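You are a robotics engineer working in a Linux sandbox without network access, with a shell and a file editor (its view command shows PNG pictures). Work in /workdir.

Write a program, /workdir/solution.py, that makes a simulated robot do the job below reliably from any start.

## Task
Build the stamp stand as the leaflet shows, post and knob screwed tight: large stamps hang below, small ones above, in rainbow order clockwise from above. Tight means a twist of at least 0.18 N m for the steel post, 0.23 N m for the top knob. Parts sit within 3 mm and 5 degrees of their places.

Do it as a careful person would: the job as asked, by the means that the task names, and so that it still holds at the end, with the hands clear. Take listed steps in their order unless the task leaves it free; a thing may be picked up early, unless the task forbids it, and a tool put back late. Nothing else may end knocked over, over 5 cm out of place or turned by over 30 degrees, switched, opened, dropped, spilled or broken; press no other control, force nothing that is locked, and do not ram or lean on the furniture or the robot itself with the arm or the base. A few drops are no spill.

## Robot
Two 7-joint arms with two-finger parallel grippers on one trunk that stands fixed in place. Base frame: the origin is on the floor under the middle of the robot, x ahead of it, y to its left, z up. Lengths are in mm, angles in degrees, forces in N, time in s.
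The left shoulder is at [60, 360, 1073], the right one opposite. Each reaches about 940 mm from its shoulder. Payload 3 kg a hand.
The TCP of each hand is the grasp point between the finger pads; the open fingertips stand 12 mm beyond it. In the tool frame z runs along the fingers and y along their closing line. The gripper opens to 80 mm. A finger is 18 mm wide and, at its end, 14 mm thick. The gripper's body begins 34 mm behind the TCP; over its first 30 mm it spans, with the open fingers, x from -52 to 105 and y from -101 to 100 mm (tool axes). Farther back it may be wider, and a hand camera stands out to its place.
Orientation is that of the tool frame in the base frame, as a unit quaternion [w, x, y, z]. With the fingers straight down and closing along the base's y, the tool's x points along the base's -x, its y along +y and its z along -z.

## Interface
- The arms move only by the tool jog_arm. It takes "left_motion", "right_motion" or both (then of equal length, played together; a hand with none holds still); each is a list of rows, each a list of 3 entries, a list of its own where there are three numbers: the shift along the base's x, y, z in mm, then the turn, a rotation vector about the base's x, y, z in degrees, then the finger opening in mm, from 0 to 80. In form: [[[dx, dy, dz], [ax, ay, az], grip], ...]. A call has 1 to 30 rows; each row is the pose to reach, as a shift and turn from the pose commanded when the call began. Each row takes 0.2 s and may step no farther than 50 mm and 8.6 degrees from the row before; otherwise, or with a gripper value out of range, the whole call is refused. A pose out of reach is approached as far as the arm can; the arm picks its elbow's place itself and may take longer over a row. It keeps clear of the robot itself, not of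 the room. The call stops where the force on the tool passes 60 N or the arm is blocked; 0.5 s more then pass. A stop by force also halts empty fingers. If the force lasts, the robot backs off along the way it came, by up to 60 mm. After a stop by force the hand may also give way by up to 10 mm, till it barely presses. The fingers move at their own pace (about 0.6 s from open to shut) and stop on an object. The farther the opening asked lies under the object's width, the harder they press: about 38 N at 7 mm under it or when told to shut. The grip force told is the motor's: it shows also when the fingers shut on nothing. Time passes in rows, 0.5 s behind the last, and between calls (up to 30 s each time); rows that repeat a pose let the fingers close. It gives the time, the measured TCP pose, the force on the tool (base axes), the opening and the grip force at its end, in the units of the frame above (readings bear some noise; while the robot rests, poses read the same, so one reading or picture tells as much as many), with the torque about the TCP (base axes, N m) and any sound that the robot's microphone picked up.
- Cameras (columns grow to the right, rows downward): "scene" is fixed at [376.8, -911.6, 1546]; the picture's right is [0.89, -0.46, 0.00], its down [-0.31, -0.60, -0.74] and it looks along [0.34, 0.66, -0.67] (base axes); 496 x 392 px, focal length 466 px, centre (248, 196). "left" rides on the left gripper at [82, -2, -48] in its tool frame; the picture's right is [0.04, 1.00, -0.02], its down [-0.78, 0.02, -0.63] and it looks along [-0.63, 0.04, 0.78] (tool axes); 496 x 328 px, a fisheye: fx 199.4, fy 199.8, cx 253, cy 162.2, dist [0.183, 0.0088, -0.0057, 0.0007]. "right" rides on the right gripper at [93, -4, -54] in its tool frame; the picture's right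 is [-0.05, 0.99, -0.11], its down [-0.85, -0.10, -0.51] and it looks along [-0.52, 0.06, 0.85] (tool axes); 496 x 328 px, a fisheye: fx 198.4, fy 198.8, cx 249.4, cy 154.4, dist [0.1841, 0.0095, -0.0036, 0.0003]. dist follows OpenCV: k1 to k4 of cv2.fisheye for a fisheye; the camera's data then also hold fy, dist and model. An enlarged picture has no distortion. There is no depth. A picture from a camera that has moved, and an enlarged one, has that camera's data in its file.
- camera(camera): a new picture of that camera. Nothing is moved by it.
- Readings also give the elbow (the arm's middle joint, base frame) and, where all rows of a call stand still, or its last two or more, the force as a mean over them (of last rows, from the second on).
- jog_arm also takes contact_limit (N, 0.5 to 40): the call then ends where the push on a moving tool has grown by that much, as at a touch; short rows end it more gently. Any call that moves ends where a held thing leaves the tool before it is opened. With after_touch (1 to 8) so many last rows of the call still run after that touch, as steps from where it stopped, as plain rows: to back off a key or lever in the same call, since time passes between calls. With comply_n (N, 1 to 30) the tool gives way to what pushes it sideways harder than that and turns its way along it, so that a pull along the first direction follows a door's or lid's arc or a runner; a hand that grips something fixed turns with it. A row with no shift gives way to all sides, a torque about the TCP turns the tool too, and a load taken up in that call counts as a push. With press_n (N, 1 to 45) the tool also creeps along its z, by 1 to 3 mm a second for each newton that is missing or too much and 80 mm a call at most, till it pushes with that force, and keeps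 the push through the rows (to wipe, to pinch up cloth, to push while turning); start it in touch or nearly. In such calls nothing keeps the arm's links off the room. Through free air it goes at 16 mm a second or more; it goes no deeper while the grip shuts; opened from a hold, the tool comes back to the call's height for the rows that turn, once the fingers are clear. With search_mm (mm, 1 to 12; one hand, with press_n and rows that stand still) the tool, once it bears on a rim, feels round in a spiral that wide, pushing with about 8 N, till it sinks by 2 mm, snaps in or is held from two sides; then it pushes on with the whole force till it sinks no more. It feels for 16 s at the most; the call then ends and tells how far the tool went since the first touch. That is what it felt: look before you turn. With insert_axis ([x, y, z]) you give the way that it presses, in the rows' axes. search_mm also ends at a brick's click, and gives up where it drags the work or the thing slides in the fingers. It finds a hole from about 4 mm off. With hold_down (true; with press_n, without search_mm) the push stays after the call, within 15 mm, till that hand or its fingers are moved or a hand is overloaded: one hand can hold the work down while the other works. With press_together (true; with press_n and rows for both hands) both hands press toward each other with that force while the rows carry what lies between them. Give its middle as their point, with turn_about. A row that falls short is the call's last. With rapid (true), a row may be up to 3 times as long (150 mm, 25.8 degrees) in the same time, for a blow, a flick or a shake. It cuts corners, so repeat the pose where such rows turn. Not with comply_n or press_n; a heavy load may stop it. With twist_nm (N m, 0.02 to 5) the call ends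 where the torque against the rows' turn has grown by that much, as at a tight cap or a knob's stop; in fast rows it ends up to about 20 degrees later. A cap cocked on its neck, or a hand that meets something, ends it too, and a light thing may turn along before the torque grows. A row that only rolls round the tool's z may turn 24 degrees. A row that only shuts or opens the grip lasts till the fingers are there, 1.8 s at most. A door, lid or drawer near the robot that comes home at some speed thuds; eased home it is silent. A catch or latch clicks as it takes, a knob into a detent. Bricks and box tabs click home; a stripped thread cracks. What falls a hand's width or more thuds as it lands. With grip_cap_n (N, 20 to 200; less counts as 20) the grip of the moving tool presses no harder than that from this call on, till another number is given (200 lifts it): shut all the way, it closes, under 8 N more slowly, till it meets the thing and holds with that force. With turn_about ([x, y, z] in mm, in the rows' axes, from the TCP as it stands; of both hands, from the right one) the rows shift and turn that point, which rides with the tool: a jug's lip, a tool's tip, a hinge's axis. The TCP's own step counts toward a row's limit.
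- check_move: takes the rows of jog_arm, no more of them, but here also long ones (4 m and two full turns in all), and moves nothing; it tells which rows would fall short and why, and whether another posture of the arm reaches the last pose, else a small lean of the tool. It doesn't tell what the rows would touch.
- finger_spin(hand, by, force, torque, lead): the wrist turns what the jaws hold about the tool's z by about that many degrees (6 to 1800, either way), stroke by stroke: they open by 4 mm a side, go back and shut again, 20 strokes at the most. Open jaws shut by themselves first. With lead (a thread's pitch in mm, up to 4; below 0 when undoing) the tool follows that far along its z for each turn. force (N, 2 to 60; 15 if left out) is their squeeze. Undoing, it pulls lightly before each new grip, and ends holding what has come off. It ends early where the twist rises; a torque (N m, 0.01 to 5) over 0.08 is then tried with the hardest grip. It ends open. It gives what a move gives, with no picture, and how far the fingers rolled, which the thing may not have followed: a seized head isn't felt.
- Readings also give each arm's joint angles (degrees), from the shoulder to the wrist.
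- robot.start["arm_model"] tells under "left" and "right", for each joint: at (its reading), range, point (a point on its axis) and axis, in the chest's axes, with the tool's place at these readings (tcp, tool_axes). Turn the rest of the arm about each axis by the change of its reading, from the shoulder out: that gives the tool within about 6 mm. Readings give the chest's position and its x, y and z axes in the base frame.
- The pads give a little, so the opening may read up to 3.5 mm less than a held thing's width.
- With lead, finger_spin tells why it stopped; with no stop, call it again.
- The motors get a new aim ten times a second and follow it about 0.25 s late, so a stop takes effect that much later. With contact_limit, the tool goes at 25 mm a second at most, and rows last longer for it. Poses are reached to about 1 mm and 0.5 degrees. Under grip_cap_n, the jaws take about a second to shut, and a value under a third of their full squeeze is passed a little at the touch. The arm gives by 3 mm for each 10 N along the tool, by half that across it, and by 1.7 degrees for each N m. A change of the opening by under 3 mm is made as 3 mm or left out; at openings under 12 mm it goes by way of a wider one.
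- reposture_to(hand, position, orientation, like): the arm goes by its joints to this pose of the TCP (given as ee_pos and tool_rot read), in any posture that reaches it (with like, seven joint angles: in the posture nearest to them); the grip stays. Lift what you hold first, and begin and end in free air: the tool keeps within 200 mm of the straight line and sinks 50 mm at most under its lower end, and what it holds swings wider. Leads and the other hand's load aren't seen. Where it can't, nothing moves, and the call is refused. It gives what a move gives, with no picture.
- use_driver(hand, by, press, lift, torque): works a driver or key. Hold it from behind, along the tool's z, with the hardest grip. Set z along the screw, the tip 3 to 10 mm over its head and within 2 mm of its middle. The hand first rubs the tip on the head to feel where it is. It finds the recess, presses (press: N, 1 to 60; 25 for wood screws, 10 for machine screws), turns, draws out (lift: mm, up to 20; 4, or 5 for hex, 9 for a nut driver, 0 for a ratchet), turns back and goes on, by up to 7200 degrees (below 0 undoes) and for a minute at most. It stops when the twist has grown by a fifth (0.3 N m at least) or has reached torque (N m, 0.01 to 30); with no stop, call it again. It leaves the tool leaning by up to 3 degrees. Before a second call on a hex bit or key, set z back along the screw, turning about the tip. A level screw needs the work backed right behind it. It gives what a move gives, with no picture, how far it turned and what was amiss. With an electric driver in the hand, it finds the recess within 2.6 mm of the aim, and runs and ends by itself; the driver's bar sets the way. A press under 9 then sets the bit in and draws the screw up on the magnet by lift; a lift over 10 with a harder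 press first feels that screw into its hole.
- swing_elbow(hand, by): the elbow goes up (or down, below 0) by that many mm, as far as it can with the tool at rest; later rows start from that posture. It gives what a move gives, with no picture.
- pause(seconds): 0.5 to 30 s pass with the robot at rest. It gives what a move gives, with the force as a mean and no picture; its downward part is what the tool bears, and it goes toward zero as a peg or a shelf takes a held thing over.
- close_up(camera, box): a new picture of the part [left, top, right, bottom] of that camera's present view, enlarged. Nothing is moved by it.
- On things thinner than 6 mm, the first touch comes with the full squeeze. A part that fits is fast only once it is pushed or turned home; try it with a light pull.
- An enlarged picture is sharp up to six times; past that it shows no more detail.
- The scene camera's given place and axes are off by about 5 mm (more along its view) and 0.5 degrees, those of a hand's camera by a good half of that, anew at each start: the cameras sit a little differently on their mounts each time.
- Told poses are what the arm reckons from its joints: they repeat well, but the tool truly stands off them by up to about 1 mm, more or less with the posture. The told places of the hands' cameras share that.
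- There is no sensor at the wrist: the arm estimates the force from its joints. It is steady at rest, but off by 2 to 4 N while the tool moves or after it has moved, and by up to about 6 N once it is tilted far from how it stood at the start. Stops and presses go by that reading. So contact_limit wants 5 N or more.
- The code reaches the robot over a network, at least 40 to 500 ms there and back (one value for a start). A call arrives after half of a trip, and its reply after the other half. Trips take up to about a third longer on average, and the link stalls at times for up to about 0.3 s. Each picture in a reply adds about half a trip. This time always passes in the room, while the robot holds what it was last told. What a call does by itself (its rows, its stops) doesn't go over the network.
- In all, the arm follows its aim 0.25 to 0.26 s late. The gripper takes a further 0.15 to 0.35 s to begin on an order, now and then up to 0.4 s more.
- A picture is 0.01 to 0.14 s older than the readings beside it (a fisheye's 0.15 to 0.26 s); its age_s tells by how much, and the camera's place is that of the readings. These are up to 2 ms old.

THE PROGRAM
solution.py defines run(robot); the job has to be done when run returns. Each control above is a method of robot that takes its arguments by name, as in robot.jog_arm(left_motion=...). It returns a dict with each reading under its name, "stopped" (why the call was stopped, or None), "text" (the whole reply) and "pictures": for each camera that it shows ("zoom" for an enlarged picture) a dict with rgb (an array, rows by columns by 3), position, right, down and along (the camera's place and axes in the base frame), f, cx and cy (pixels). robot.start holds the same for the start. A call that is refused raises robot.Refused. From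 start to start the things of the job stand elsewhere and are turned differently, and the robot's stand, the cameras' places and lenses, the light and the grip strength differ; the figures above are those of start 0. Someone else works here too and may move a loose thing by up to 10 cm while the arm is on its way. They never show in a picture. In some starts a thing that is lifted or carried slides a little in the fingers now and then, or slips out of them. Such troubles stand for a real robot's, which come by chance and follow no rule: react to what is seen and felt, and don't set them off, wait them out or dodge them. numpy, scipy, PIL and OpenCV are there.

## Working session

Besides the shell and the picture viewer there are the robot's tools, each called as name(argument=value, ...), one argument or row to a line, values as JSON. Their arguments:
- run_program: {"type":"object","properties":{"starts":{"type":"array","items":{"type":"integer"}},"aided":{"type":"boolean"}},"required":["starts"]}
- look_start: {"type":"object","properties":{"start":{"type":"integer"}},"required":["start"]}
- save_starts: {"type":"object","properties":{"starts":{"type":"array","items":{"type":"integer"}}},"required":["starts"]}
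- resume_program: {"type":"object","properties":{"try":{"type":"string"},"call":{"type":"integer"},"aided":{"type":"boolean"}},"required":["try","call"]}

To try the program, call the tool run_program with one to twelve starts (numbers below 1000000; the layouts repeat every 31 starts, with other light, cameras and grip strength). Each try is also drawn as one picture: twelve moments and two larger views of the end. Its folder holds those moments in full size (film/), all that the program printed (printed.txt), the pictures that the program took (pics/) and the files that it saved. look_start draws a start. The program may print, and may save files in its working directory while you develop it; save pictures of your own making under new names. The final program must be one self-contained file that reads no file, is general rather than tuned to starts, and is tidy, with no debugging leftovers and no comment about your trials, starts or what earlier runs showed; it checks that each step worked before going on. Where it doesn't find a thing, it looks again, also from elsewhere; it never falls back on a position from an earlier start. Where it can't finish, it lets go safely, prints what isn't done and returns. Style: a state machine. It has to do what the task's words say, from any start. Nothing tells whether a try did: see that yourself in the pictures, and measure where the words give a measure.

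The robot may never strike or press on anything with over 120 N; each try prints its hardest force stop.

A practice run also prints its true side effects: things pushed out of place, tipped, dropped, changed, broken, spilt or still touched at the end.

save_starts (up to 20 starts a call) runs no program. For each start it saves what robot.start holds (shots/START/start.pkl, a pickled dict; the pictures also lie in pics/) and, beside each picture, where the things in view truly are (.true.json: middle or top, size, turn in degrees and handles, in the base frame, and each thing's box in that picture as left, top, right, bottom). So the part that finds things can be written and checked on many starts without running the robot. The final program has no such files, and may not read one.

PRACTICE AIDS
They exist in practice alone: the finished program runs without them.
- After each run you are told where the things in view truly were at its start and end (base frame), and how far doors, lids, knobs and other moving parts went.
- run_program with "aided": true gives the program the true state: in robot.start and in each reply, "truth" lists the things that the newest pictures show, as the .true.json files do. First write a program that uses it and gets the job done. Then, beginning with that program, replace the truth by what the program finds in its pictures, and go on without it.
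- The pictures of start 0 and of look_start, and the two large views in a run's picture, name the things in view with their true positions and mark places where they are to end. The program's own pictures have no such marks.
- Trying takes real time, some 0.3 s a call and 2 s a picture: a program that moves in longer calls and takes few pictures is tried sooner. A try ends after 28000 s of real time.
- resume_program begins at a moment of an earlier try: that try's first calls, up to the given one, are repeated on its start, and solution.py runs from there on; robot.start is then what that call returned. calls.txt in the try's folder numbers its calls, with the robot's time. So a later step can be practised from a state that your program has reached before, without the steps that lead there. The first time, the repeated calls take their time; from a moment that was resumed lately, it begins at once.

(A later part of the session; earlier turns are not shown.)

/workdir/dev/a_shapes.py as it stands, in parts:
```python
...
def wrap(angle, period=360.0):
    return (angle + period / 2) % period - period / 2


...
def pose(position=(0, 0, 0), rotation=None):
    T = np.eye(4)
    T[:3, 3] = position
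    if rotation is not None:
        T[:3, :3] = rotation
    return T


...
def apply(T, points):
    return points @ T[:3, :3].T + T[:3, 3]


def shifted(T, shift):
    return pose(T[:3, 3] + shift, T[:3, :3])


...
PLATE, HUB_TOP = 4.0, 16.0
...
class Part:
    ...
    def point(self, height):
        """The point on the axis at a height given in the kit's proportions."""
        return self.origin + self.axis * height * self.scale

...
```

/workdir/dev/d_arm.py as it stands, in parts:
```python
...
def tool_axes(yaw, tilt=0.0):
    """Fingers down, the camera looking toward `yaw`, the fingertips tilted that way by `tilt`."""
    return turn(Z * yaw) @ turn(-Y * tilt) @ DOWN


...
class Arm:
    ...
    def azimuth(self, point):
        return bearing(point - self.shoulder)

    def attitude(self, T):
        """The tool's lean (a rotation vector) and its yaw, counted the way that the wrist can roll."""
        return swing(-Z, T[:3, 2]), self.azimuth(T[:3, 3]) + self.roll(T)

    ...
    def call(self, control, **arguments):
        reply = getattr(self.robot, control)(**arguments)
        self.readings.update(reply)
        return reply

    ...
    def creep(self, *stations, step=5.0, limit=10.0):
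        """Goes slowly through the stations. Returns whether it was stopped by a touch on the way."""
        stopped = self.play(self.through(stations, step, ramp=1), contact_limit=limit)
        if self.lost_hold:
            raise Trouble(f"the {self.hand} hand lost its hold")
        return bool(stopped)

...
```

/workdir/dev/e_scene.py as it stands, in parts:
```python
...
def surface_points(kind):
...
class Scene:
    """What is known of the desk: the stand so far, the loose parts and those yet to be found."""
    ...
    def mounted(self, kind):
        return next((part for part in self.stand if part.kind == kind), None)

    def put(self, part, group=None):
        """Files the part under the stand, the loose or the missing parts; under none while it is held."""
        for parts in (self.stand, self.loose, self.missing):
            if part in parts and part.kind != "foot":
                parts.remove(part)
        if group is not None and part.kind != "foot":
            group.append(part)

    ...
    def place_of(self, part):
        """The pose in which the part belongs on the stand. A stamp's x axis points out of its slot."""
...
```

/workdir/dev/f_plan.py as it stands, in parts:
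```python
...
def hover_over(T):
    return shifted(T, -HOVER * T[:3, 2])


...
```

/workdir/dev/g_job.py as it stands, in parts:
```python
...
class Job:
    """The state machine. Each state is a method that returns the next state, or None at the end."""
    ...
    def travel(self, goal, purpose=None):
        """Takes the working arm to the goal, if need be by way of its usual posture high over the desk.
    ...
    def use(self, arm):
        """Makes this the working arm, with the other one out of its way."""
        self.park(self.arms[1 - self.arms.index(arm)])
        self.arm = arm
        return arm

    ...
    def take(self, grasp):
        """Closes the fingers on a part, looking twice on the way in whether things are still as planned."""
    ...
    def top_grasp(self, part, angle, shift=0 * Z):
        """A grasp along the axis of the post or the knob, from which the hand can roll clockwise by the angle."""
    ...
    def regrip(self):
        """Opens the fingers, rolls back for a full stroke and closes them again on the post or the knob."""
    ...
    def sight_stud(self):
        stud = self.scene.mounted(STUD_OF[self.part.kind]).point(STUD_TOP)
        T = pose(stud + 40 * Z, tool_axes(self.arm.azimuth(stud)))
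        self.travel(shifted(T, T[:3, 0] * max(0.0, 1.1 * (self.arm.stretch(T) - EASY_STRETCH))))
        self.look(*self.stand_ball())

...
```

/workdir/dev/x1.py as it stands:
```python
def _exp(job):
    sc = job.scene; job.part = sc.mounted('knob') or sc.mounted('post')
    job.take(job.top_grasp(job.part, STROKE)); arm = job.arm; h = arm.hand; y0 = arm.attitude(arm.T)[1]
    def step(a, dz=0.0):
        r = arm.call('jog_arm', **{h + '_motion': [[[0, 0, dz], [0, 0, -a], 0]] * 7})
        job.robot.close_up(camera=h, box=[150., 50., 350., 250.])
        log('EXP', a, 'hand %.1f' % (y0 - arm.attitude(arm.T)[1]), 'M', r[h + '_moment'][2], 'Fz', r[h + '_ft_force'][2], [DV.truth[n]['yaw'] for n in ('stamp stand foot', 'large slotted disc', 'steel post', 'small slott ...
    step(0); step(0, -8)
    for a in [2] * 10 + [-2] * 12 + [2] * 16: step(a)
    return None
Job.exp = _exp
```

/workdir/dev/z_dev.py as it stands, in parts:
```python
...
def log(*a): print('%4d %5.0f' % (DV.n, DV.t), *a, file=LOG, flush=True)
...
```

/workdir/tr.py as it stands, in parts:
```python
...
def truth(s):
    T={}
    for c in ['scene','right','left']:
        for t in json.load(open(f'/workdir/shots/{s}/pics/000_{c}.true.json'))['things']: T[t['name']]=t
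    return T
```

```bash
cd /workdir/dev; cat > x2.py <<'E'
def _exp(job):
    sc = job.scene; job.part = sc.mounted('knob'); disc = sc.mounted('small disc')
    g = job.top_grasp(job.part, 0); arm = job.use(g.arm); h = arm.hand
    yaw = arm.azimuth(disc.origin); yaw += wrap(disc.yaw - yaw, 60)
    T = pose(disc.point(PLATE) + 12 * Z, tool_axes(yaw)); arm.opening = 76
    job.travel(hover_over(T)); arm.creep(shifted(T, 4 * Z)); arm.creep(shifted(T, -4 * Z), step=1.5, limit=5.0)
    y0 = arm.attitude(arm.T)[1]
    def step(a, dz=0.0):
        r = arm.call('jog_arm', **{h + '_motion': [[[0, 0, dz], [0, 0, -a], 76]] * 4})
        job.robot.close_up(camera=h, box=[150., 50., 350., 250.])
        log('EXP', a, 'hand %.1f' % (y0 - arm.attitude(arm.T)[1]), 'M', r[h + '_moment'][2], 'Fz', r[h + '_ft_force'][2], [DV.truth[n]['yaw'] for n in ('stamp stand foot', 'large slotted disc', 'steel post', 'small slotted disc')])
    step(0); step(0, -8)
    for a in [-2] * 8 + [2] * 8 + [-6] * 2: step(a)
    step(0, 40)
    return None
Job.exp = _exp
E
./mk resume=015_start5/st_0453.pkl "FIRST='exp'" x2.py; W=200 ./lg 015_start15 66 90 a | sed 's/ q \[[^]]*\]//'; W=200 ./lg 015_start7 54 125 | sed 's/ q \[[^]]*\]//' | grep -v ' stand '
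```

```text
 66 91 . l 8 (cl 10) [604,176.3,793.1] F [0.8,1.5,0.1] Mz -0.05 gap 43.0 0.0 
 69 94 . l 5 (cl 10) [607.7,174.2,769.6] F [0.5,1.8,-0.9] Mz 0.12 gap 43.0 0.1 
 70 96 . l 1 [607.7,174.2,770.6] F [0,1.4,2.3] Mz 0.21 gap 27.4 60.6 
 71 98 . l 5 [607.4,174.1,810.2] F [0.3,1.6,-2.9] Mz -0.11 gap 27.1 61.1 
 73 99 hold large disc 0.96 tcp shift [-0.1 -0.9 1. ] rot [-0.1 -0.3 -0.8] err [ 0.5 0.1 -0.9] tilt 0 yaw -86.0 dyaw 0.1
 73 99 DELIVER large disc left
 73 99 MOUNT large disc left
 75 102 ! l 12 [689.5,0.9,898.2] F [0.1,1.4,-0.3] Mz -0.1 gap 0.0 46.7 stopped in row 10: the held thing left the tool
 75 102 TROUBLE Trouble("the left arm didnt arrive (stopped in row 10: the held thing left the tool
 75 102 RECOVER large disc left
 75 102 LOST large disc 0.62 [689.2 -0. 877.3] [ 0. -0. 1.] err [ 23.2 -55. 118.2] tilt 6 yaw -104.0 dyaw 7.4
 76 103 . l 1 [689.4,1,898.2] F [-0.2,1.2,0] Mz -0.02 gap 43.0 0.1 
 78 104 stand foot True 0.85 el 0.80 moved [ 0. -0.1 -0.3] 0.0 err [0.6 0.4 0.1] tilt 0 yaw -82.0
 78 104 placed large disc False 0.17 off [-25.1 39. 46.2] 0.0 err [ 23.2 -55. 118.2] tilt 6 yaw -104.0 dyaw 7.4
 78 104 CHOOSE large disc left
 78 104 SEARCH large disc left
 80 106 . l 4 [628.5,34.5,980.3] F [0.1,0.7,-1.2] Mz -0.03 gap 43.0 0.1 
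 82 107 stand foot True 0.85 el 0.82 moved [ 0.6 -0.2 0.3] 0.0 err [1.2 0.1 0.5] tilt 0 yaw -82.0
 82 107 LOST small green stamp 0.08 [583.6 18.9 750.7] [0. 0. 1.] err [192.6 34.9 774.2] tilt 91 yaw -66.0
 82 107 placed large disc False 0.06 off [-25.7 39.2 45.9] 0.0 err [ 23.2 -55. 118.2] tilt 6 yaw -104.0 dyaw 7.4
 84 111 . l 11 [712.8,66.6,981.5] F [-0.4,1.6,-1] Mz 0.08 gap 43.0 0.1 
 86 112 stand foot True 0.86 el 0.82 moved [-0.2 -0.2 0.1] 0.0 err [ 1. -0.1 0.6] tilt 0 yaw -82.0
 86 112 placed large disc False 0.08 off [-25.5 39.4 45.8] 0.0 err [ 23.2 -55. 118.2] tilt 6 yaw -104.0 dyaw 7.4
 86 112 FOUND large disc 0.77 [667.9 54.1 750.7] [0. 0. 1.] err [ 1.9 -0.9 -8.4] tilt 6 yaw -104.0 dyaw -0.1
 86 112 FOUND small green stamp 0.75 [ 838. -318. 750.7] [0. 0. 1.] err [ 447. -302. 774.2] tilt 91 yaw -66.0
 86 112 CHOOSE large disc left
 86 112 plan turn 0 None cpu 0.0
 86 112 TROUBLE Trouble("the large disc cant be gripped")
 86 112 RECOVER large disc left
 88 114 stand foot True 0.95 el 0.82 moved [-0.1 0.2 0.1] 0.0 err [0.9 0.1 0.6] tilt 0 yaw -82.0
 88 114 CHOOSE large disc left
 88 114 plan turn 0 None cpu 0.0
 88 114 TROUBLE Trouble("the large disc cant be gripped")
 88 114 RECOVER large disc left
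 90 116 stand foot True 0.95 el 0.82 moved [0. 0. 0.] 0.0 err [1. 0.1 0.7] tilt 0 yaw -82.0
 90 116 CHOOSE large disc left
 90 116 plan turn 0 None cpu 0.0
 90 116 TROUBLE Trouble("the large disc cant be gripped")
 90 116 RECOVER large disc left
 56 63 calib large disc 0.99 scale 0.9518 [518.5 125.8 758.4] err [-0.5 -0.2 -0. ] tilt 0 yaw -54.0 dyaw -0.2
 56 63 CALIBRATE None left
 56 63 TAKE_STOCK None left
 56 63 SEARCH None left
 56 63 CHOOSE None left
 56 63 FETCH knob left
 63 84 ! r 8 (cl 10) [666.2,40.9,826.6] F [2.6,0.3,0.8] Mz 0.29 gap 43.0 0.1 stopped in row 6: force; the 
 63 84 TROUBLE Trouble(the fingers met something at the knob)
 63 84 RECOVER knob right
 66 86 CHOOSE knob right
 66 86 FETCH knob right
 71 91 ! r 8 (cl 10) [665.5,40.7,827.6] F [2.6,0.5,0.3] Mz 0.13 gap 43.0 0.0 stopped in row 5: force; the 
 71 91 TROUBLE Trouble(the fingers met something at the knob)
 71 91 RECOVER knob right
 74 93 CHOOSE knob right
 74 93 FETCH knob right
 86 115 DELIVER knob left
 86 115 SET_DOWN knob left
 89 117 TROUBLE Trouble("the left arm didnt arrive (out of reach)")
 89 117 RECOVER knob left
 91 118 hold knob 0.88 tcp shift [0. 0.1 0.5] rot [0. 0.8 0. ] 
 91 118 CHOOSE knob left
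 91 118 DELIVER knob left
 91 118 SET_DOWN knob left
 94 120 TROUBLE Trouble("the left arm didnt arrive (out of reach)")
 94 120 RECOVER knob left
 96 121 hold knob 0.96 tcp shift [ 0.2 -0. -0.6] rot [-0. -2. -0.] 
 96 121 CHOOSE knob left
 96 121 DELIVER knob left
 96 121 SET_DOWN knob left
 98 125 TROUBLE Trouble("the left arm didnt arrive (out of reach)")
 98 125 RECOVER knob left
 100 126 hold knob 0.98 tcp shift [ 0.1 0. -0.1] rot [-0. -0.3 0. ] 
 100 126 CHOOSE knob left
 100 126 DELIVER knob left
 100 126 SET_DOWN knob left
 104 131 ! l 5 (cl 5) [467.5,-23.5,780.6] F [0.2,-0.3,1.1] Mz -0.04 gap 28.6 49.6 stopped in row 5: force
 108 136 CHOOSE knob left
 108 136 FETCH small orange stamp left
 118 147 DELIVER small orange stamp left
 118 147 SET_DOWN small orange stamp left
 122 152 ! l 5 (cl 5) [492.1,-120.9,821.7] F [0.5,1.5,1] Mz -0.03 gap 21.8 49.7 stopped in row 5: force
```

resume_program(
  try="015_start5",
  call=453,
  aided=true,
)

```text
start 5: the program ran to its end; ended at 780 s after 46 calls; force stops 0; side effects: none; picture: runs/017_start5/film.png
truly, at the start (base frame, mm): stamp stand foot middle [655.0, -62.0, 817.0], turned 91.0 degrees; large slotted disc middle [602.0, 134.0, 768.0], turned -5.0 degrees; large red stamp middle [664.0, -246.0, 797.0], turned -109.0 degrees; large orange stamp middle [737.0, -310.0, 797.0], turned -85.0 degrees; large yellow stamp middle [898.0, -355.0, 797.0], turned 3.0 degrees; large green stamp middle [838.0, -405.0, 797.0], turned 5.0 degrees; large blue stamp middle [655.0, -355.0, 797.0], turned 97.0 degrees; large purple stamp middle [800.0, -176.0, 797.0], turned -46.0 degrees; small slotted disc middle [780.0, -581.0, 768.0], turned -73.0 degrees; small red stamp middle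 [822.0, -296.0, 797.0], turned -114.0 degrees; small orange stamp middle [732.0, -434.0, 797.0], turned -175.0 degrees; small yellow stamp middle [677.0, -294.0, 797.0], turned -88.0 degrees; small green stamp middle [800.0, -77.0, 797.0], turned 54.0 degrees; small blue stamp middle [599.0, -237.0, 797.0], turned 132.0 degrees; small purple stamp middle [748.0, -241.0, 797.0], turned 101.0 degrees; steel post middle [743.0, 170.0, 829.0], turned 28.0 degrees
truly, at the end (base frame, mm): stamp stand foot middle [658.0, -61.0, 817.0], turned 90.0 degrees; large slotted disc middle [658.0, -61.0, 853.0], turned -18.0 degrees; large red stamp middle [723.0, -48.0, 835.0], turned -73.0 degrees; large orange stamp middle [701.0, -109.0, 835.0], turned 47.0 degrees; large yellow stamp middle [638.0, -123.0, 835.0], turned 39.0 degrees; large green stamp middle [594.0, -75.0, 835.0], turned 41.0 degrees; large blue stamp middle [616.0, -14.0, 835.0], turned 50.0 degrees; large purple stamp middle [679.0, 1.0, 835.0], turned -93.0 degrees; small slotted disc middle [659.0, -61.0, 956.0], turned -16.0 degrees; small red stamp middle [822.0, -296.0, 797.0], turned -114.0 degrees; small orange stamp middle [732.0, -434.0, 797.0], turned -175.0 degrees; small yellow stamp middle [677.0, -294.0, 797.0], turned -88.0 degrees; small green stamp middle [708.0, -180.0, 797.0], turned 18.0 degrees; small blue stamp middle [599.0, -237.0, 797.0], turned 132.0 degrees; small purple stamp middle [748.0, -241.0, 797.0], turned 101.0 degrees; steel post middle [658.0, -61.0, 919.0], turned 67.0 degrees
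```

```bash
cd /workdir/dev; grep EXP ../runs/017_start5/log.txt | cut -c11-; ls ../runs/015_start15/ | head -40
```

```text
 EXP 0 hand 0.0 M 0.2 Fz 1.1 [90.0, -18.0, 59.0, -24.0]
 EXP 0 hand -0.1 M 0.2 Fz 13.4 [90.0, -18.0, 59.0, -24.0]
 EXP -2 hand -1.6 M 0.15 Fz 12.7 [90.0, -18.0, 59.0, -24.0]
 EXP -2 hand -3.6 M 0.07 Fz 11.2 [90.0, -18.0, 60.0, -23.0]
 EXP -2 hand -5.4 M 0.08 Fz 11.0 [90.0, -18.0, 61.0, -22.0]
 EXP -2 hand -7.6 M 0.04 Fz 13.2 [90.0, -18.0, 63.0, -20.0]
 EXP -2 hand -9.4 M -0.04 Fz 11.7 [90.0, -17.0, 64.0, -18.0]
 EXP -2 hand -11.9 M -0.05 Fz 9.3 [90.0, -17.0, 66.0, -17.0]
 EXP -2 hand -13.8 M -0.04 Fz 9.5 [90.0, -17.0, 67.0, -15.0]
 EXP -2 hand -15.6 M -0.03 Fz 10.5 [90.0, -17.0, 69.0, -13.0]
 EXP 2 hand -14.4 M 0.08 Fz 10.7 [90.0, -17.0, 68.0, -14.0]
 EXP 2 hand -12.2 M 0.19 Fz 12.5 [90.0, -17.0, 67.0, -16.0]
 EXP 2 hand -10.5 M 0.24 Fz 11.9 [90.0, -17.0, 65.0, -17.0]
 EXP 2 hand -8.5 M 0.28 Fz 12.2 [90.0, -17.0, 64.0, -19.0]
 EXP 2 hand -6.5 M 0.35 Fz 12.0 [90.0, -18.0, 63.0, -20.0]
 EXP 2 hand -4.5 M 0.5 Fz 11.3 [90.0, -18.0, 61.0, -22.0]
 EXP 2 hand -2.7 M 0.58 Fz 11.5 [90.0, -18.0, 60.0, -23.0]
 EXP 2 hand -0.7 M 0.55 Fz 12.7 [90.0, -18.0, 59.0, -24.0]
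 EXP -6 hand -5.5 M 0.16 Fz 12.0 [90.0, -18.0, 61.0, -21.0]
 EXP -6 hand -11.4 M 0.0 Fz 11.7 [90.0, -18.0, 67.0, -16.0]
 EXP 0 hand -12.0 M 0.18 Fz -2.4 [90.0, -18.0, 67.0, -16.0]
calls.txt
film
film.png
log.txt
pics
printed.txt
solution.py
st_0057.pkl
st_0073.pkl
st_0075.pkl
st_0078.pkl
st_0086.pkl
st_0088.pkl
st_0090.pkl
st_0092.pkl
st_0094.pkl
st_0096.pkl
st_0098.pkl
st_0100.pkl
st_0102.pkl
st_0104.pkl
st_0106.pkl
st_0108.pkl
st_0110.pkl
st_0112.pkl
st_0114.pkl
st_0116.pkl
st_0118.pkl
st_0120.pkl
st_0122.pkl
v_0003.pkl
v_0006.pkl
v_0009.pkl
v_0012.pkl
v_0018.pkl
v_0022.pkl
v_0026.pkl
v_0030.pkl
v_0034.pkl
v_0041.pkl
```

```bash
cd /workdir/dev; grep -m1 'FETCH small disc' ../runs/015_start5/log.txt; n=$(grep -m1 'FETCH small disc' ../runs/015_start5/log.txt | awk '{printf "%04d",$1}'); ./mk resume=015_start5/st_$n.pkl "FIRST='exp'" x1.py; echo $n
```

```text
 340   511 FETCH small disc right
0340
```

resume_program(
  try="015_start5",
  call=340,
  aided=true,
)

```text
start 5: the program ran to its end; ended at 612 s after 89 calls; force stops 0; side effects: stamp post is still touched; picture: runs/018_start5/film.png
truly, at the start (base frame, mm): stamp stand foot middle [655.0, -62.0, 817.0], turned 91.0 degrees; large slotted disc middle [602.0, 134.0, 768.0], turned -5.0 degrees; large red stamp middle [664.0, -246.0, 797.0], turned -109.0 degrees; large orange stamp middle [737.0, -310.0, 797.0], turned -85.0 degrees; large yellow stamp middle [898.0, -355.0, 797.0], turned 3.0 degrees; large green stamp middle [838.0, -405.0, 797.0], turned 5.0 degrees; large blue stamp middle [655.0, -355.0, 797.0], turned 97.0 degrees; large purple stamp middle [800.0, -176.0, 797.0], turned -46.0 degrees; small slotted disc middle [780.0, -581.0, 768.0],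 turned -73.0 degrees; small red stamp middle [822.0, -296.0, 797.0], turned -114.0 degrees; small orange stamp middle [732.0, -434.0, 797.0], turned -175.0 degrees; small yellow stamp middle [677.0, -294.0, 797.0], turned -88.0 degrees; small green stamp middle [800.0, -77.0, 797.0], turned 54.0 degrees; small blue stamp middle [599.0, -237.0, 797.0], turned 132.0 degrees; small purple stamp middle [748.0, -241.0, 797.0], turned 101.0 degrees; steel post middle [743.0, 170.0, 829.0], turned 28.0 degrees
truly, at the end (base frame, mm): stamp stand foot middle [658.0, -61.0, 817.0], turned 90.0 degrees; large slotted disc middle [658.0, -61.0, 853.0], turned -22.0 degrees; large red stamp middle [723.0, -52.0, 835.0], turned -77.0 degrees; large orange stamp middle [697.0, -111.0, 835.0], turned 43.0 degrees; large yellow stamp middle [634.0, -122.0, 835.0], turned 36.0 degrees; large green stamp middle [592.0, -70.0, 835.0], turned 37.0 degrees; large blue stamp middle [619.0, -11.0, 835.0], turned 46.0 degrees; large purple stamp middle [682.0, 0.0, 835.0], turned -96.0 degrees; small slotted disc middle [780.0, -581.0, 768.0], turned -73.0 degrees; small red stamp middle [822.0, -296.0, 797.0], turned -114.0 degrees; small orange stamp middle [732.0, -434.0, 797.0], turned -175.0 degrees; small yellow stamp middle [677.0, -294.0, 797.0], turned -88.0 degrees; small green stamp middle [708.0, -180.0, 797.0], turned 18.0 degrees; small blue stamp middle [599.0, -237.0, 797.0], turned 132.0 degrees; small purple stamp middle [748.0, -241.0, 797.0], turned 101.0 degrees; steel post middle [658.0, -61.0, 919.0], turned 61.0 degrees
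```

```bash
cd /workdir/dev; grep EXP ../runs/018_start5/log.txt | cut -c15-;  ./mk resume=015_start5/st_0453.pkl "FIRST='exp'" x1.py
```

```text
 0 hand 0.0 M 0.42 Fz 1.0 [90.0, -18.0, 65.0, -73.0]
 0 hand 0.0 M 0.07 Fz 15.1 [90.0, -18.0, 65.0, -73.0]
 2 hand 1.1 M 0.43 Fz 15.2 [90.0, -18.0, 65.0, -73.0]
 2 hand 3.2 M 0.42 Fz 15.1 [90.0, -18.0, 65.0, -73.0]
 2 hand 5.1 M 0.47 Fz 14.1 [90.0, -18.0, 64.0, -73.0]
 2 hand 6.9 M 0.45 Fz 14.7 [90.0, -18.0, 64.0, -73.0]
 2 hand 8.8 M 0.59 Fz 14.9 [90.0, -19.0, 63.0, -73.0]
 2 hand 10.9 M 0.56 Fz 13.7 [90.0, -19.0, 63.0, -73.0]
 2 hand 12.4 M 0.67 Fz 14.1 [90.0, -19.0, 62.0, -73.0]
 2 hand 14.7 M 0.68 Fz 13.3 [90.0, -20.0, 62.0, -73.0]
 2 hand 17.0 M 0.52 Fz 13.8 [90.0, -20.0, 61.0, -73.0]
 2 hand 18.8 M 0.38 Fz 11.7 [90.0, -21.0, 61.0, -73.0]
 -2 hand 18.5 M -0.22 Fz 12.8 [90.0, -20.0, 61.0, -73.0]
 -2 hand 16.7 M -0.23 Fz 13.0 [90.0, -20.0, 62.0, -73.0]
 -2 hand 14.8 M -0.32 Fz 12.3 [90.0, -20.0, 62.0, -73.0]
 -2 hand 12.4 M -0.19 Fz 12.3 [90.0, -19.0, 62.0, -73.0]
 -2 hand 10.6 M -0.34 Fz 9.8 [90.0, -19.0, 63.0, -73.0]
 -2 hand 8.7 M -0.26 Fz 11.8 [90.0, -19.0, 63.0, -73.0]
 -2 hand 6.8 M -0.41 Fz 9.6 [90.0, -18.0, 64.0, -73.0]
 -2 hand 4.9 M -0.47 Fz 10.3 [90.0, -18.0, 65.0, -73.0]
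 -2 hand 2.6 M -0.35 Fz 12.0 [90.0, -17.0, 67.0, -73.0]
 -2 hand 0.5 M -0.22 Fz 11.4 [90.0, -17.0, 69.0, -73.0]
 -2 hand -1.8 M -0.23 Fz 13.2 [90.0, -17.0, 71.0, -73.0]
 -2 hand -3.8 M -0.24 Fz 12.4 [90.0, -16.0, 73.0, -73.0]
 2 hand -2.9 M 0.13 Fz 12.5 [90.0, -16.0, 72.0, -73.0]
 2 hand -0.8 M 0.3 Fz 11.4 [90.0, -17.0, 70.0, -73.0]
 2 hand 1.1 M 0.33 Fz 11.5 [90.0, -17.0, 69.0, -73.0]
 2 hand 3.1 M 0.39 Fz 10.4 [90.0, -18.0, 68.0, -73.0]
 2 hand 4.7 M 0.56 Fz 12.5 [90.0, -18.0, 67.0, -73.0]
 2 hand 6.9 M 0.56 Fz 11.6 [90.0, -18.0, 66.0, -73.0]
 2 hand 8.8 M 0.61 Fz 12.2 [90.0, -19.0, 65.0, -73.0]
 2 hand 10.6 M 0.83 Fz 10.3 [90.0, -19.0, 64.0, -73.0]
 2 hand 12.6 M 0.7 Fz 11.5 [90.0, -20.0, 63.0, -73.0]
 2 hand 14.9 M 0.79 Fz 12.2 [90.0, -20.0, 63.0, -73.0]
 2 hand 16.7 M 0.65 Fz 10.7 [90.0, -21.0, 62.0, -73.0]
 2 hand 19.0 M 0.79 Fz 11.1 [90.0, -21.0, 62.0, -73.0]
 2 hand 20.8 M 0.62 Fz 10.4 [90.0, -21.0, 62.0, -73.0]
 2 hand 22.9 M 0.4 Fz 11.0 [90.0, -21.0, 61.0, -73.0]
 2 hand 25.3 M 0.4 Fz 10.6 [90.0, -22.0, 61.0, -73.0]
 2 hand 27.1 M 0.53 Fz 10.6 [90.0, -22.0, 61.0, -73.0]
```

resume_program(
  try="015_start5",
  call=453,
  aided=true,
)

```text
start 5: the program ran to its end; ended at 835 s after 89 calls; force stops 0; side effects: stamp knob is still touched; picture: runs/019_start5/film.png
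truly, at the start (base frame, mm): stamp stand foot middle [655.0, -62.0, 817.0], turned 91.0 degrees; large slotted disc middle [602.0, 134.0, 768.0], turned -5.0 degrees; large red stamp middle [664.0, -246.0, 797.0], turned -109.0 degrees; large orange stamp middle [737.0, -310.0, 797.0], turned -85.0 degrees; large yellow stamp middle [898.0, -355.0, 797.0], turned 3.0 degrees; large green stamp middle [838.0, -405.0, 797.0], turned 5.0 degrees; large blue stamp middle [655.0, -355.0, 797.0], turned 97.0 degrees; large purple stamp middle [800.0, -176.0, 797.0], turned -46.0 degrees; small slotted disc middle [780.0, -581.0, 768.0], turned -73.0 degrees; small red stamp middle [822.0, -296.0, 797.0], turned -114.0 degrees; small orange stamp middle [732.0, -434.0, 797.0], turned -175.0 degrees; small yellow stamp middle [677.0, -294.0, 797.0], turned -88.0 degrees; small green stamp middle [800.0, -77.0, 797.0], turned 54.0 degrees; small blue stamp middle [599.0, -237.0, 797.0], turned 132.0 degrees; small purple stamp middle [748.0, -241.0, 797.0], turned 101.0 degrees; steel post middle [743.0, 170.0, 829.0], turned 28.0 degrees
truly, at the end (base frame, mm): stamp stand foot middle [661.0, -61.0, 817.0], turned 86.0 degrees; large slotted disc middle [661.0, -61.0, 853.0], turned -26.0 degrees; large red stamp middle [727.0, -57.0, 835.0], turned -82.0 degrees; large orange stamp middle [696.0, -115.0, 835.0], turned 39.0 degrees; large yellow stamp middle [632.0, -120.0, 835.0], turned 31.0 degrees; large green stamp middle [595.0, -66.0, 835.0], turned 33.0 degrees; large blue stamp middle [626.0, -8.0, 835.0], turned 41.0 degrees; large purple stamp middle [690.0, -3.0, 835.0], turned -101.0 degrees; small slotted disc middle [661.0, -62.0, 956.0], turned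 -39.0 degrees; small red stamp middle [822.0, -296.0, 797.0], turned -114.0 degrees; small orange stamp middle [732.0, -434.0, 797.0], turned -175.0 degrees; small yellow stamp middle [677.0, -294.0, 797.0], turned -88.0 degrees; small green stamp middle [708.0, -180.0, 797.0], turned 18.0 degrees; small blue stamp middle [599.0, -237.0, 797.0], turned 132.0 degrees; small purple stamp middle [748.0, -241.0, 797.0], turned 101.0 degrees; steel post middle [661.0, -61.0, 919.0], turned 46.0 degrees
```

```bash
cd /workdir/dev; grep EXP ../runs/019_start5/log.txt | cut -c15-
```

```text
 0 hand 0.0 M 0.16 Fz -1.8 [90.0, -18.0, 59.0, -24.0]
 0 hand 0.0 M 0.2 Fz 11.2 [90.0, -18.0, 59.0, -24.0]
 2 hand 1.4 M 0.45 Fz 11.3 [89.0, -19.0, 58.0, -25.0]
 2 hand 3.2 M 0.55 Fz 11.7 [89.0, -19.0, 57.0, -26.0]
 2 hand 5.2 M 0.58 Fz 13.1 [89.0, -20.0, 56.0, -27.0]
 2 hand 7.1 M 0.42 Fz 12.9 [89.0, -20.0, 56.0, -28.0]
 2 hand 8.9 M 0.47 Fz 12.7 [89.0, -20.0, 55.0, -29.0]
 2 hand 11.0 M 0.62 Fz 12.2 [89.0, -21.0, 54.0, -30.0]
 2 hand 12.8 M 0.62 Fz 12.6 [89.0, -21.0, 53.0, -31.0]
 2 hand 15.1 M 0.68 Fz 13.5 [89.0, -22.0, 52.0, -32.0]
 2 hand 17.0 M 0.55 Fz 12.7 [89.0, -23.0, 51.0, -33.0]
 2 hand 18.9 M 0.56 Fz 11.4 [88.0, -23.0, 50.0, -34.0]
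 -2 hand 18.4 M -0.14 Fz 11.9 [88.0, -23.0, 50.0, -34.0]
 -2 hand 16.6 M -0.34 Fz 11.8 [88.0, -23.0, 51.0, -33.0]
 -2 hand 14.5 M -0.16 Fz 10.5 [88.0, -22.0, 52.0, -32.0]
 -2 hand 12.3 M -0.3 Fz 12.2 [88.0, -22.0, 53.0, -31.0]
 -2 hand 10.5 M -0.19 Fz 12.8 [88.0, -22.0, 53.0, -30.0]
 -2 hand 8.5 M -0.2 Fz 12.4 [88.0, -21.0, 54.0, -30.0]
 -2 hand 6.3 M -0.17 Fz 11.8 [88.0, -21.0, 55.0, -29.0]
 -2 hand 4.5 M -0.23 Fz 12.0 [88.0, -20.0, 56.0, -28.0]
 -2 hand 2.2 M -0.22 Fz 11.1 [88.0, -20.0, 56.0, -27.0]
 -2 hand 0.3 M -0.03 Fz 11.0 [89.0, -20.0, 57.0, -26.0]
 -2 hand -1.6 M 0.03 Fz 10.8 [89.0, -19.0, 58.0, -26.0]
 -2 hand -3.9 M -0.03 Fz 10.7 [89.0, -19.0, 58.0, -25.0]
 2 hand -2.8 M 0.38 Fz 11.0 [89.0, -19.0, 58.0, -25.0]
 2 hand -0.9 M 0.36 Fz 11.2 [89.0, -19.0, 57.0, -26.0]
 2 hand 1.1 M 0.45 Fz 13.4 [89.0, -20.0, 57.0, -27.0]
 2 hand 3.1 M 0.5 Fz 12.5 [89.0, -20.0, 56.0, -27.0]
 2 hand 5.1 M 0.55 Fz 12.3 [89.0, -20.0, 55.0, -28.0]
 2 hand 7.0 M 0.5 Fz 12.0 [89.0, -21.0, 55.0, -29.0]
 2 hand 8.9 M 0.6 Fz 12.4 [89.0, -21.0, 54.0, -30.0]
 2 hand 11.2 M 0.58 Fz 12.1 [88.0, -22.0, 53.0, -31.0]
 2 hand 13.1 M 0.56 Fz 12.1 [88.0, -23.0, 52.0, -32.0]
 2 hand 14.8 M 0.63 Fz 12.5 [88.0, -23.0, 51.0, -33.0]
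 2 hand 17.1 M 0.69 Fz 10.9 [87.0, -24.0, 50.0, -34.0]
 2 hand 18.7 M 0.8 Fz 10.9 [87.0, -24.0, 49.0, -35.0]
 2 hand 20.8 M 0.82 Fz 11.4 [87.0, -25.0, 48.0, -36.0]
 2 hand 22.8 M 0.81 Fz 11.3 [87.0, -25.0, 47.0, -37.0]
 2 hand 25.1 M 0.77 Fz 11.9 [86.0, -26.0, 46.0, -38.0]
 2 hand 26.6 M 0.89 Fz 11.6 [86.0, -26.0, 46.0, -39.0]
```

```bash
cd /workdir/dev; grep -m1 'FETCH large disc' ../runs/015_start5/log.txt; n=$(grep -m1 'FETCH large disc' ../runs/015_start5/log.txt | awk '{printf "%04d",$1}'); cat > x3.py <<'E'
def _exp(job):
    sc = job.scene; d = next(p for p in sc.loose if p.kind == 'large disc')
    sc.fixed = np.concatenate([sc.fixed, apply(d.T, surface_points(d.kind) * d.scale)])
    job.part = d; job.use(job.arms[0]); job.sight_stud()
    d.T = sc.place_of(d); sc.put(d, sc.stand)
    Scene.follow_stand = lambda *a: None
    return job.choose
def _tighten(job):
    job.regrip(); arm = job.arm; h = arm.hand; y0 = arm.attitude(arm.T)[1]
    def step(a, dz=0.0):
        r = arm.call('jog_arm', **{h + '_motion': [[[0, 0, dz], [0, 0, -a], 0]] * 4})
        job.robot.close_up(camera=h, box=[150., 50., 350., 250.])
        log('EXP', a, 'hand %.1f' % (y0 - arm.attitude(arm.T)[1]), 'M', r[h + '_moment'][2], 'Fz', r[h + '_ft_force'][2], [DV.truth[n]['yaw'] for n in ('stamp stand foot', 'steel post')], DV.truth['steel post']['centre'][2])
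    step(0); step(0, -8)
    for a in [3] * 6 + [-3] * 18 + [3] * 22: step(a)
Job.exp = _exp; Job.tighten = _tighten
E
./mk resume=015_start5/st_$n.pkl "FIRST='exp'" TRUTH_LOOKS=True x3.py; echo $n
```

```text
  97   137 FETCH large disc left
0097
```

resume_program(
  try="015_start5",
  call=97,
  aided=true,
)

```text
start 5: the program ran to its end; ended at 313 s after 154 calls; force stops 0; side effects: stamp post is still touched; picture: runs/020_start5/film.png
truly, at the start (base frame, mm): stamp stand foot middle [655.0, -62.0, 817.0], turned 91.0 degrees; large slotted disc middle [602.0, 134.0, 768.0], turned -5.0 degrees; large red stamp middle [664.0, -246.0, 797.0], turned -109.0 degrees; large orange stamp middle [737.0, -310.0, 797.0], turned -85.0 degrees; large yellow stamp middle [898.0, -355.0, 797.0], turned 3.0 degrees; large green stamp middle [838.0, -405.0, 797.0], turned 5.0 degrees; large blue stamp middle [655.0, -355.0, 797.0], turned 97.0 degrees; large purple stamp middle [800.0, -176.0, 797.0], turned -46.0 degrees; small slotted disc middle [780.0, -581.0, 768.0], turned -73.0 degrees; small red stamp middle [822.0, -296.0, 797.0], turned -114.0 degrees; small orange stamp middle [732.0, -434.0, 797.0], turned -175.0 degrees; small yellow stamp middle [677.0, -294.0, 797.0], turned -88.0 degrees; small green stamp middle [800.0, -77.0, 797.0], turned 54.0 degrees; small blue stamp middle [599.0, -237.0, 797.0], turned 132.0 degrees; small purple stamp middle [748.0, -241.0, 797.0], turned 101.0 degrees; steel post middle [743.0, 170.0, 829.0], turned 28.0 degrees
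truly, at the end (base frame, mm): stamp stand foot middle [660.0, -60.0, 817.0], turned 84.0 degrees; large slotted disc middle [602.0, 134.0, 768.0], turned -5.0 degrees; large red stamp middle [664.0, -246.0, 797.0], turned -109.0 degrees; large orange stamp middle [737.0, -310.0, 797.0], turned -85.0 degrees; large yellow stamp middle [898.0, -355.0, 797.0], turned 3.0 degrees; large green stamp middle [838.0, -405.0, 797.0], turned 5.0 degrees; large blue stamp middle [655.0, -355.0, 797.0], turned 97.0 degrees; large purple stamp middle [800.0, -176.0, 797.0], turned -46.0 degrees; small slotted disc middle [780.0, -581.0, 768.0], turned -73.0 degrees; small red stamp middle [822.0, -296.0, 797.0], turned -114.0 degrees; small orange stamp middle [732.0, -434.0, 797.0], turned -175.0 degrees; small yellow stamp middle [677.0, -294.0, 797.0], turned -88.0 degrees; small green stamp middle [708.0, -180.0, 797.0], turned 18.0 degrees; small blue stamp middle [599.0, -237.0, 797.0], turned 132.0 degrees; small purple stamp middle [748.0, -241.0, 797.0], turned 101.0 degrees; steel post middle [660.0, -60.0, 919.0], turned 78.0 degrees
```

```bash
cd /workdir/dev; grep -E 'EXP|stroke|TROUBLE|CRASH' ../runs/020_start5/log.txt | cut -c12-200 | sed "s/('la'[^)]*), //;s/('sm'.*//"
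```

```text
  stroke [178.  12.   6.] {'twist_nm': 0.4} -> 178 False [('st', [656.0, -61.0, 817.0], 91.0), ('st', [656.0, -61.0, 924.0], -172.0), 
  stroke [270.  12.   6.] {'twist_nm': 0.4} -> 270 False [('st', [656.0, -61.0, 817.0], 90.0), ('st', [656.0, -61.0, 923.0], -82.0), 
  stroke [270.  12.   6.] {'twist_nm': 0.4} -> 270 False [('st', [656.0, -61.0, 817.0], 90.0), ('st', [656.0, -61.0, 922.0], 8.0), 
  stroke [270.  12.   6.] {'twist_nm': 0.4} -> 270 False [('st', [656.0, -61.0, 817.0], 90.0), ('st', [656.0, -61.0, 921.0], 98.0), 
  stroke [270.  12.   6.] {'twist_nm': 0.4} -> 270 False [('st', [657.0, -61.0, 817.0], 89.0), ('st', [657.0, -61.0, 920.0], -171.0), 
  stroke [270.  12.   6.] {'twist_nm': 0.4} -> 107 True [('st', [658.0, -61.0, 817.0], 87.0), ('st', [658.0, -61.0, 919.0], 89.0), 
EXP 0 hand 0.0 M 0.06 Fz 0.0 [87.0, 89.0] 919.0
EXP 0 hand 0.0 M 0.04 Fz 13.1 [87.0, 89.0] 919.0
EXP 3 hand 2.8 M 0.3 Fz 14.7 [87.0, 86.0] 919.0
EXP 3 hand 5.9 M 0.32 Fz 14.2 [87.0, 83.0] 919.0
EXP 3 hand 7.8 M 0.93 Fz 15.3 [87.0, 82.0] 919.0
EXP 3 hand 11.0 M 0.73 Fz 14.3 [87.0, 82.0] 919.0
EXP 3 hand 14.4 M 0.62 Fz 14.9 [87.0, 82.0] 919.0
EXP 3 hand 17.3 M 0.8 Fz 13.6 [87.0, 82.0] 919.0
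EXP -3 hand 15.5 M 0.02 Fz 15.6 [87.0, 83.0] 919.0
EXP -3 hand 12.5 M 0.01 Fz 15.4 [87.0, 86.0] 919.0
EXP -3 hand 9.6 M 0.0 Fz 14.1 [87.0, 89.0] 919.0
EXP -3 hand 6.5 M 0.0 Fz 14.8 [87.0, 93.0] 919.0
EXP -3 hand 3.6 M -0.01 Fz 13.7 [87.0, 95.0] 919.0
EXP -3 hand 0.4 M 0.05 Fz 15.3 [87.0, 99.0] 919.0
EXP -3 hand -2.5 M -0.01 Fz 13.2 [87.0, 102.0] 919.0
EXP -3 hand -5.6 M -0.01 Fz 13.7 [87.0, 105.0] 919.0
EXP -3 hand -8.6 M 0.12 Fz 14.5 [87.0, 108.0] 919.0
EXP -3 hand -11.5 M 0.09 Fz 15.1 [87.0, 111.0] 919.0
EXP -3 hand -14.8 M -0.08 Fz 14.0 [87.0, 114.0] 919.0
EXP -3 hand -17.6 M -0.02 Fz 16.0 [87.0, 116.0] 920.0
EXP -3 hand -20.4 M 0.09 Fz 14.1 [87.0, 119.0] 920.0
EXP -3 hand -23.6 M 0.1 Fz 13.1 [87.0, 122.0] 920.0
EXP -3 hand -26.6 M 0.01 Fz 13.3 [87.0, 125.0] 920.0
EXP -3 hand -29.7 M 0.04 Fz 11.8 [87.0, 129.0] 920.0
EXP -3 hand -32.6 M 0.08 Fz 11.1 [87.0, 132.0] 920.0
EXP -3 hand -35.8 M 0.06 Fz 12.3 [87.0, 135.0] 920.0
EXP 3 hand -33.0 M 0.17 Fz 13.1 [87.0, 132.0] 920.0
EXP 3 hand -29.9 M 0.05 Fz 12.9 [87.0, 129.0] 920.0
EXP 3 hand -26.9 M 0.17 Fz 12.8 [87.0, 126.0] 920.0
EXP 3 hand -23.6 M 0.25 Fz 13.7 [87.0, 123.0] 920.0
EXP 3 hand -21.1 M 0.07 Fz 12.2 [87.0, 120.0] 920.0
EXP 3 hand -17.8 M 0.12 Fz 13.4 [87.0, 117.0] 920.0
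EXP 3 hand -15.0 M 0.23 Fz 13.9 [87.0, 114.0] 919.0
EXP 3 hand -11.8 M 0.17 Fz 14.4 [87.0, 111.0] 919.0
EXP 3 hand -9.1 M 0.18 Fz 12.5 [87.0, 108.0] 919.0
EXP 3 hand -6.1 M 0.09 Fz 12.6 [87.0, 105.0] 919.0
EXP 3 hand -3.0 M 0.13 Fz 14.1 [87.0, 102.0] 919.0
EXP 3 hand 0.2 M 0.09 Fz 14.1 [87.0, 99.0] 919.0
EXP 3 hand 3.2 M 0.21 Fz 12.9 [87.0, 96.0] 919.0
EXP 3 hand 5.8 M 0.3 Fz 14.5 [87.0, 93.0] 919.0
EXP 3 hand 9.0 M 0.22 Fz 13.3 [87.0, 90.0] 919.0
EXP 3 hand 11.8 M 0.22 Fz 11.9 [87.0, 87.0] 919.0
EXP 3 hand 15.0 M 0.17 Fz 12.8 [87.0, 84.0] 919.0
EXP 3 hand 17.4 M 0.4 Fz 12.8 [87.0, 82.0] 919.0
EXP 3 hand 19.8 M 0.7 Fz 14.3 [87.0, 82.0] 919.0
EXP 3 hand 22.8 M 0.78 Fz 14.3 [86.0, 80.0] 919.0
EXP 3 hand 25.7 M 0.88 Fz 12.1 [84.0, 78.0] 919.0
EXP 3 hand 28.7 M 0.83 Fz 12.6 [84.0, 78.0] 919.0
```

```bash
cd /workdir/dev; cat > x4.py <<'E'
def _exp(job):
    sc = job.scene; job.part = sc.mounted('knob') or sc.mounted('post')
    job.take(job.top_grasp(job.part, 150)); arm = job.arm; h = arm.hand; y0 = arm.attitude(arm.T)[1]
    def step(a, dz=0.0, n=1):
        r = arm.call('jog_arm', **{h + '_motion': [[[0, 0, dz], [0, 0, -a * min(k + 1, n) / n], 0] for k in range(n + 2)]})
        job.robot.close_up(camera=h, box=[150., 50., 350., 250.])
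        log('EXP', a, n, 'hand %.1f' % (y0 - arm.attitude(arm.T)[1]), 'M', r[h + '_moment'][2], 'Fz', r[h + '_ft_force'][2], [DV.truth[n]['yaw'] for n in ('stamp stand foot', 'large slotted disc', 'steel post')], DV.truth['steel post']['centre'][2])
    step(0, -8); step(-25, 0, 20)
    for k in range(22):
        step(-3)
        if DV.truth['steel post']['centre'][2] > 919.5: break
    step(-3)
    for k in range(8): step(5)
    for k in range(8): step(15, 0, 28)
    for n in (28, 28, 28, 12, 12, 28, 28):
        step(0, 8); job.wound = 4.3 * 360; job.regrip(); step(0, -8); step(130, 0, n); step(130, 0, n)
    return None
Job.exp = _exp
E
./mk resume=015_start5/st_0177.pkl "FIRST='exp'" x4.py
```

```text
(no output)
```

resume_program(
  try="015_start5",
  call=177,
  aided=true,
)

```text
start 5: the program ran to its end; ended at 1115 s after 517 calls; force stops 0; side effects: none; picture: runs/021_start5/film.png
truly, at the start (base frame, mm): stamp stand foot middle [655.0, -62.0, 817.0], turned 91.0 degrees; large slotted disc middle [602.0, 134.0, 768.0], turned -5.0 degrees; large red stamp middle [664.0, -246.0, 797.0], turned -109.0 degrees; large orange stamp middle [737.0, -310.0, 797.0], turned -85.0 degrees; large yellow stamp middle [898.0, -355.0, 797.0], turned 3.0 degrees; large green stamp middle [838.0, -405.0, 797.0], turned 5.0 degrees; large blue stamp middle [655.0, -355.0, 797.0], turned 97.0 degrees; large purple stamp middle [800.0, -176.0, 797.0], turned -46.0 degrees; small slotted disc middle [780.0, -581.0, 768.0], turned -73.0 degrees; small red stamp middle [822.0, -296.0, 797.0], turned -114.0 degrees; small orange stamp middle [732.0, -434.0, 797.0], turned -175.0 degrees; small yellow stamp middle [677.0, -294.0,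 797.0], turned -88.0 degrees; small green stamp middle [800.0, -77.0, 797.0], turned 54.0 degrees; small blue stamp middle [599.0, -237.0, 797.0], turned 132.0 degrees; small purple stamp middle [748.0, -241.0, 797.0], turned 101.0 degrees; steel post middle [743.0, 170.0, 829.0], turned 28.0 degrees
truly, at the end (base frame, mm): stamp stand foot middle [649.0, -90.0, 817.0], turned 161.0 degrees; large slotted disc middle [649.0, -90.0, 853.0], turned 45.0 degrees; large red stamp middle [602.0, -45.0, 835.0], turned 16.0 degrees; large orange stamp middle [666.0, -28.0, 835.0], turned 171.0 degrees; large yellow stamp middle [711.0, -72.0, 835.0], turned 163.0 degrees; large green stamp middle [696.0, -135.0, 835.0], turned 167.0 degrees; large blue stamp middle [634.0, -152.0, 835.0], turned 173.0 degrees; large purple stamp middle [587.0, -108.0, 835.0], turned -65.0 degrees; small slotted disc middle [648.0, -90.0, 956.0], turned -76.0 degrees; small red stamp middle [614.0, -54.0, 937.0], turned -161.0 degrees; small orange stamp middle [661.0, -42.0, 937.0], turned 79.0 degrees; small yellow stamp middle [697.0, -79.0, 937.0], turned 141.0 degrees; small green stamp middle [683.0, -125.0, 937.0], turned 8.0 degrees; small blue stamp middle [635.0, -138.0, 937.0], turned 169.0 degrees; small purple stamp middle [600.0, -102.0, 937.0], turned 139.0 degrees; steel post middle [649.0, -90.0, 919.0], turned 124.0 degrees
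The stamp stand is built.
```

```bash
cd /workdir/dev; grep -E 'EXP|TROUBLE|CRASH|crack|click' ../runs/021_start5/log.txt | cut -c8-200 | sed 's/\.0\([],]\)/\1/g'
```

```text
281 EXP 0 1 hand 0.0 M -0.02 Fz 14.2 [90, -18, 65] 919.0
286 EXP -25 20 hand -24.9 M 0.13 Fz 10.8 [90, -17, 90] 919.0
288 EXP -3 1 hand -28.1 M 0.09 Fz 12.9 [90, -17, 93] 919.0
289 EXP -3 1 hand -31.0 M 0.18 Fz 12.6 [90, -17, 96] 919.0
290 EXP -3 1 hand -34.2 M 0.11 Fz 14.2 [90, -17, 99] 919.0
292 EXP -3 1 hand -37.2 M 0.23 Fz 14.8 [90, -17, 102] 919.0
293 EXP -3 1 hand -40.0 M 0.21 Fz 13.2 [90, -17, 105] 919.0
294 EXP -3 1 hand -43.1 M 0.18 Fz 14.0 [90, -17, 108] 919.0
296 EXP -3 1 hand -46.4 M 0.15 Fz 13.5 [90, -17, 111] 919.0
297 EXP -3 1 hand -49.4 M 0.25 Fz 12.9 [90, -17, 114] 920.0
298 EXP -3 1 hand -52.1 M 0.26 Fz 12.3 [90, -17, 117] 920.0
300 EXP 5 1 hand -47.5 M 0.08 Fz 12.6 [90, -17, 112] 920.0
301 EXP 5 1 hand -42.4 M 0.13 Fz 13.4 [90, -17, 107] 919.0
303 EXP 5 1 hand -37.0 M 0.12 Fz 10.6 [90, -17, 102] 919.0
304 EXP 5 1 hand -32.4 M 0.17 Fz 12.7 [90, -17, 97] 919.0
305 EXP 5 1 hand -27.4 M 0.19 Fz 12.1 [90, -17, 92] 919.0
307 EXP 5 1 hand -22.4 M 0.16 Fz 13.6 [90, -17, 87] 919.0
308 EXP 5 1 hand -17.2 M 0.19 Fz 9.5 [90, -17, 82] 919.0
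309 EXP 5 1 hand -12.6 M 0.27 Fz 11.3 [90, -17, 78] 919.0
316 EXP 15 28 hand 1.6 M 0.83 Fz 11.4 [90, -19, 66] 919.0
323 EXP 15 28 hand 16.7 M 0.68 Fz 12.1 [89, -21, 63] 919.0
330 EXP 15 28 hand 31.6 M 0.78 Fz 8.1 [89, -22, 61] 919.0
336 EXP 15 28 hand 46.4 M 0.72 Fz 7.4 [89, -23, 59] 919.0
343 EXP 15 28 hand 61.5 M 0.5 Fz 6.7 [89, -24, 58] 919.0
350 EXP 15 28 hand 76.8 M 0.5 Fz 7.0 [89, -25, 56] 919.0
357 EXP 15 28 hand 91.3 M 0.88 Fz 7.2 [88, -27, 54] 919.0
364 EXP 15 28 hand 106.7 M 0.56 Fz 6.8 [88, -28, 52] 919.0
365 EXP 0 1 hand 107.7 M 0.16 Fz -3.2 [87, -29, 51] 919.0
372 EXP 0 1 hand -14.7 M 0.16 Fz 14.9 [87, -29, 51] 919.0
378 EXP 130 28 hand 113.5 M 0.82 Fz 12.8 [46, -71, 9] 919.0
382 EXP 130 28 hand 169.7 M 0.1 Fz -2.5 [27, -90, -11] 919.0
383 EXP 0 1 hand 169.8 M 0.19 Fz -0.9 [27, -90, -11] 919.0
```

```bash
cd /workdir/dev; cat > x4.py <<'E'
def _exp(job):
    sc = job.scene; job.part = sc.mounted('knob') or sc.mounted('post'); job.recover = lambda: None
    job.take(job.top_grasp(job.part, 150)); arm = job.arm; h = arm.hand; y0 = arm.attitude(arm.T)[1]
    def step(a, dz=0.0, n=1, say=True):
        r = arm.call('jog_arm', **{h + '_motion': [[[0, 0, dz], [0, 0, -a * min(k + 1, n) / n], 0] for k in range(n + 2)]})
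        job.robot.close_up(camera=h, box=[150., 50., 350., 250.])
        if say: log('EXP', a, n, 'hand %.1f' % (y0 - arm.attitude(arm.T)[1]), 'M', r[h + '_moment'][2], 'Fz', r[h + '_ft_force'][2], [DV.truth[n]['yaw'] for n in ('stamp stand foot', 'large slotted disc', 'steel post')], DV.truth['steel post']['centre'][2])
        return DV.truth['steel post']['centre'][2] > 919.5
    step(0, -8); step(-25, 0, 20)
    for dz in (0, -10, 18, -8):
        step(0, dz, say=False)
        for k in range(10):
            if not step(12, 0, 2, False): break
        for k in range(30):
            if step(-3, say=False): break
        step(0)
    step(0, -6); step(35, 0, 20)
    for k in range(36): step(5.5, 0, 28, k % 3 == 2)
    return None
Job.exp = _exp
E
./mk resume=015_start5/st_0177.pkl "FIRST='exp'" x4.py
```

```text
(no output)
```

resume_program(
  try="015_start5",
  call=177,
  aided=true,
)

```text
start 5: the program ran to its end; ended at 587 s after 161 calls; force stops 0; side effects: stamp post is still touched; picture: runs/022_start5/film.png
truly, at the start (base frame, mm): stamp stand foot middle [655.0, -62.0, 817.0], turned 91.0 degrees; large slotted disc middle [602.0, 134.0, 768.0], turned -5.0 degrees; large red stamp middle [664.0, -246.0, 797.0], turned -109.0 degrees; large orange stamp middle [737.0, -310.0, 797.0], turned -85.0 degrees; large yellow stamp middle [898.0, -355.0, 797.0], turned 3.0 degrees; large green stamp middle [838.0, -405.0, 797.0], turned 5.0 degrees; large blue stamp middle [655.0, -355.0, 797.0], turned 97.0 degrees; large purple stamp middle [800.0, -176.0, 797.0], turned -46.0 degrees; small slotted disc middle [780.0, -581.0, 768.0], turned -73.0 degrees; small red stamp middle [822.0, -296.0, 797.0], turned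 -114.0 degrees; small orange stamp middle [732.0, -434.0, 797.0], turned -175.0 degrees; small yellow stamp middle [677.0, -294.0, 797.0], turned -88.0 degrees; small green stamp middle [800.0, -77.0, 797.0], turned 54.0 degrees; small blue stamp middle [599.0, -237.0, 797.0], turned 132.0 degrees; small purple stamp middle [748.0, -241.0, 797.0], turned 101.0 degrees; steel post middle [743.0, 170.0, 829.0], turned 28.0 degrees
truly, at the end (base frame, mm): stamp stand foot middle [663.0, -56.0, 817.0], turned 81.0 degrees; large slotted disc middle [664.0, -57.0, 853.0], turned -47.0 degrees; large red stamp middle [664.0, -246.0, 797.0], turned -109.0 degrees; large orange stamp middle [737.0, -310.0, 797.0], turned -85.0 degrees; large yellow stamp middle [898.0, -355.0, 797.0], turned 3.0 degrees; large green stamp middle [838.0, -405.0, 797.0], turned 5.0 degrees; large blue stamp middle [655.0, -355.0, 797.0], turned 97.0 degrees; large purple stamp middle [800.0, -176.0, 797.0], turned -46.0 degrees; small slotted disc middle [780.0, -581.0, 768.0], turned -73.0 degrees; small red stamp middle [822.0, -296.0, 797.0], turned -114.0 degrees; small orange stamp middle [732.0, -434.0, 797.0], turned -175.0 degrees; small yellow stamp middle [677.0, -294.0, 797.0], turned -88.0 degrees; small green stamp middle [708.0, -180.0, 797.0], turned 18.0 degrees; small blue stamp middle [599.0, -237.0, 797.0], turned 132.0 degrees; small purple stamp middle [748.0, -241.0, 797.0], turned 101.0 degrees; steel post middle [663.0, -56.0, 919.0], turned 30.0 degrees
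```

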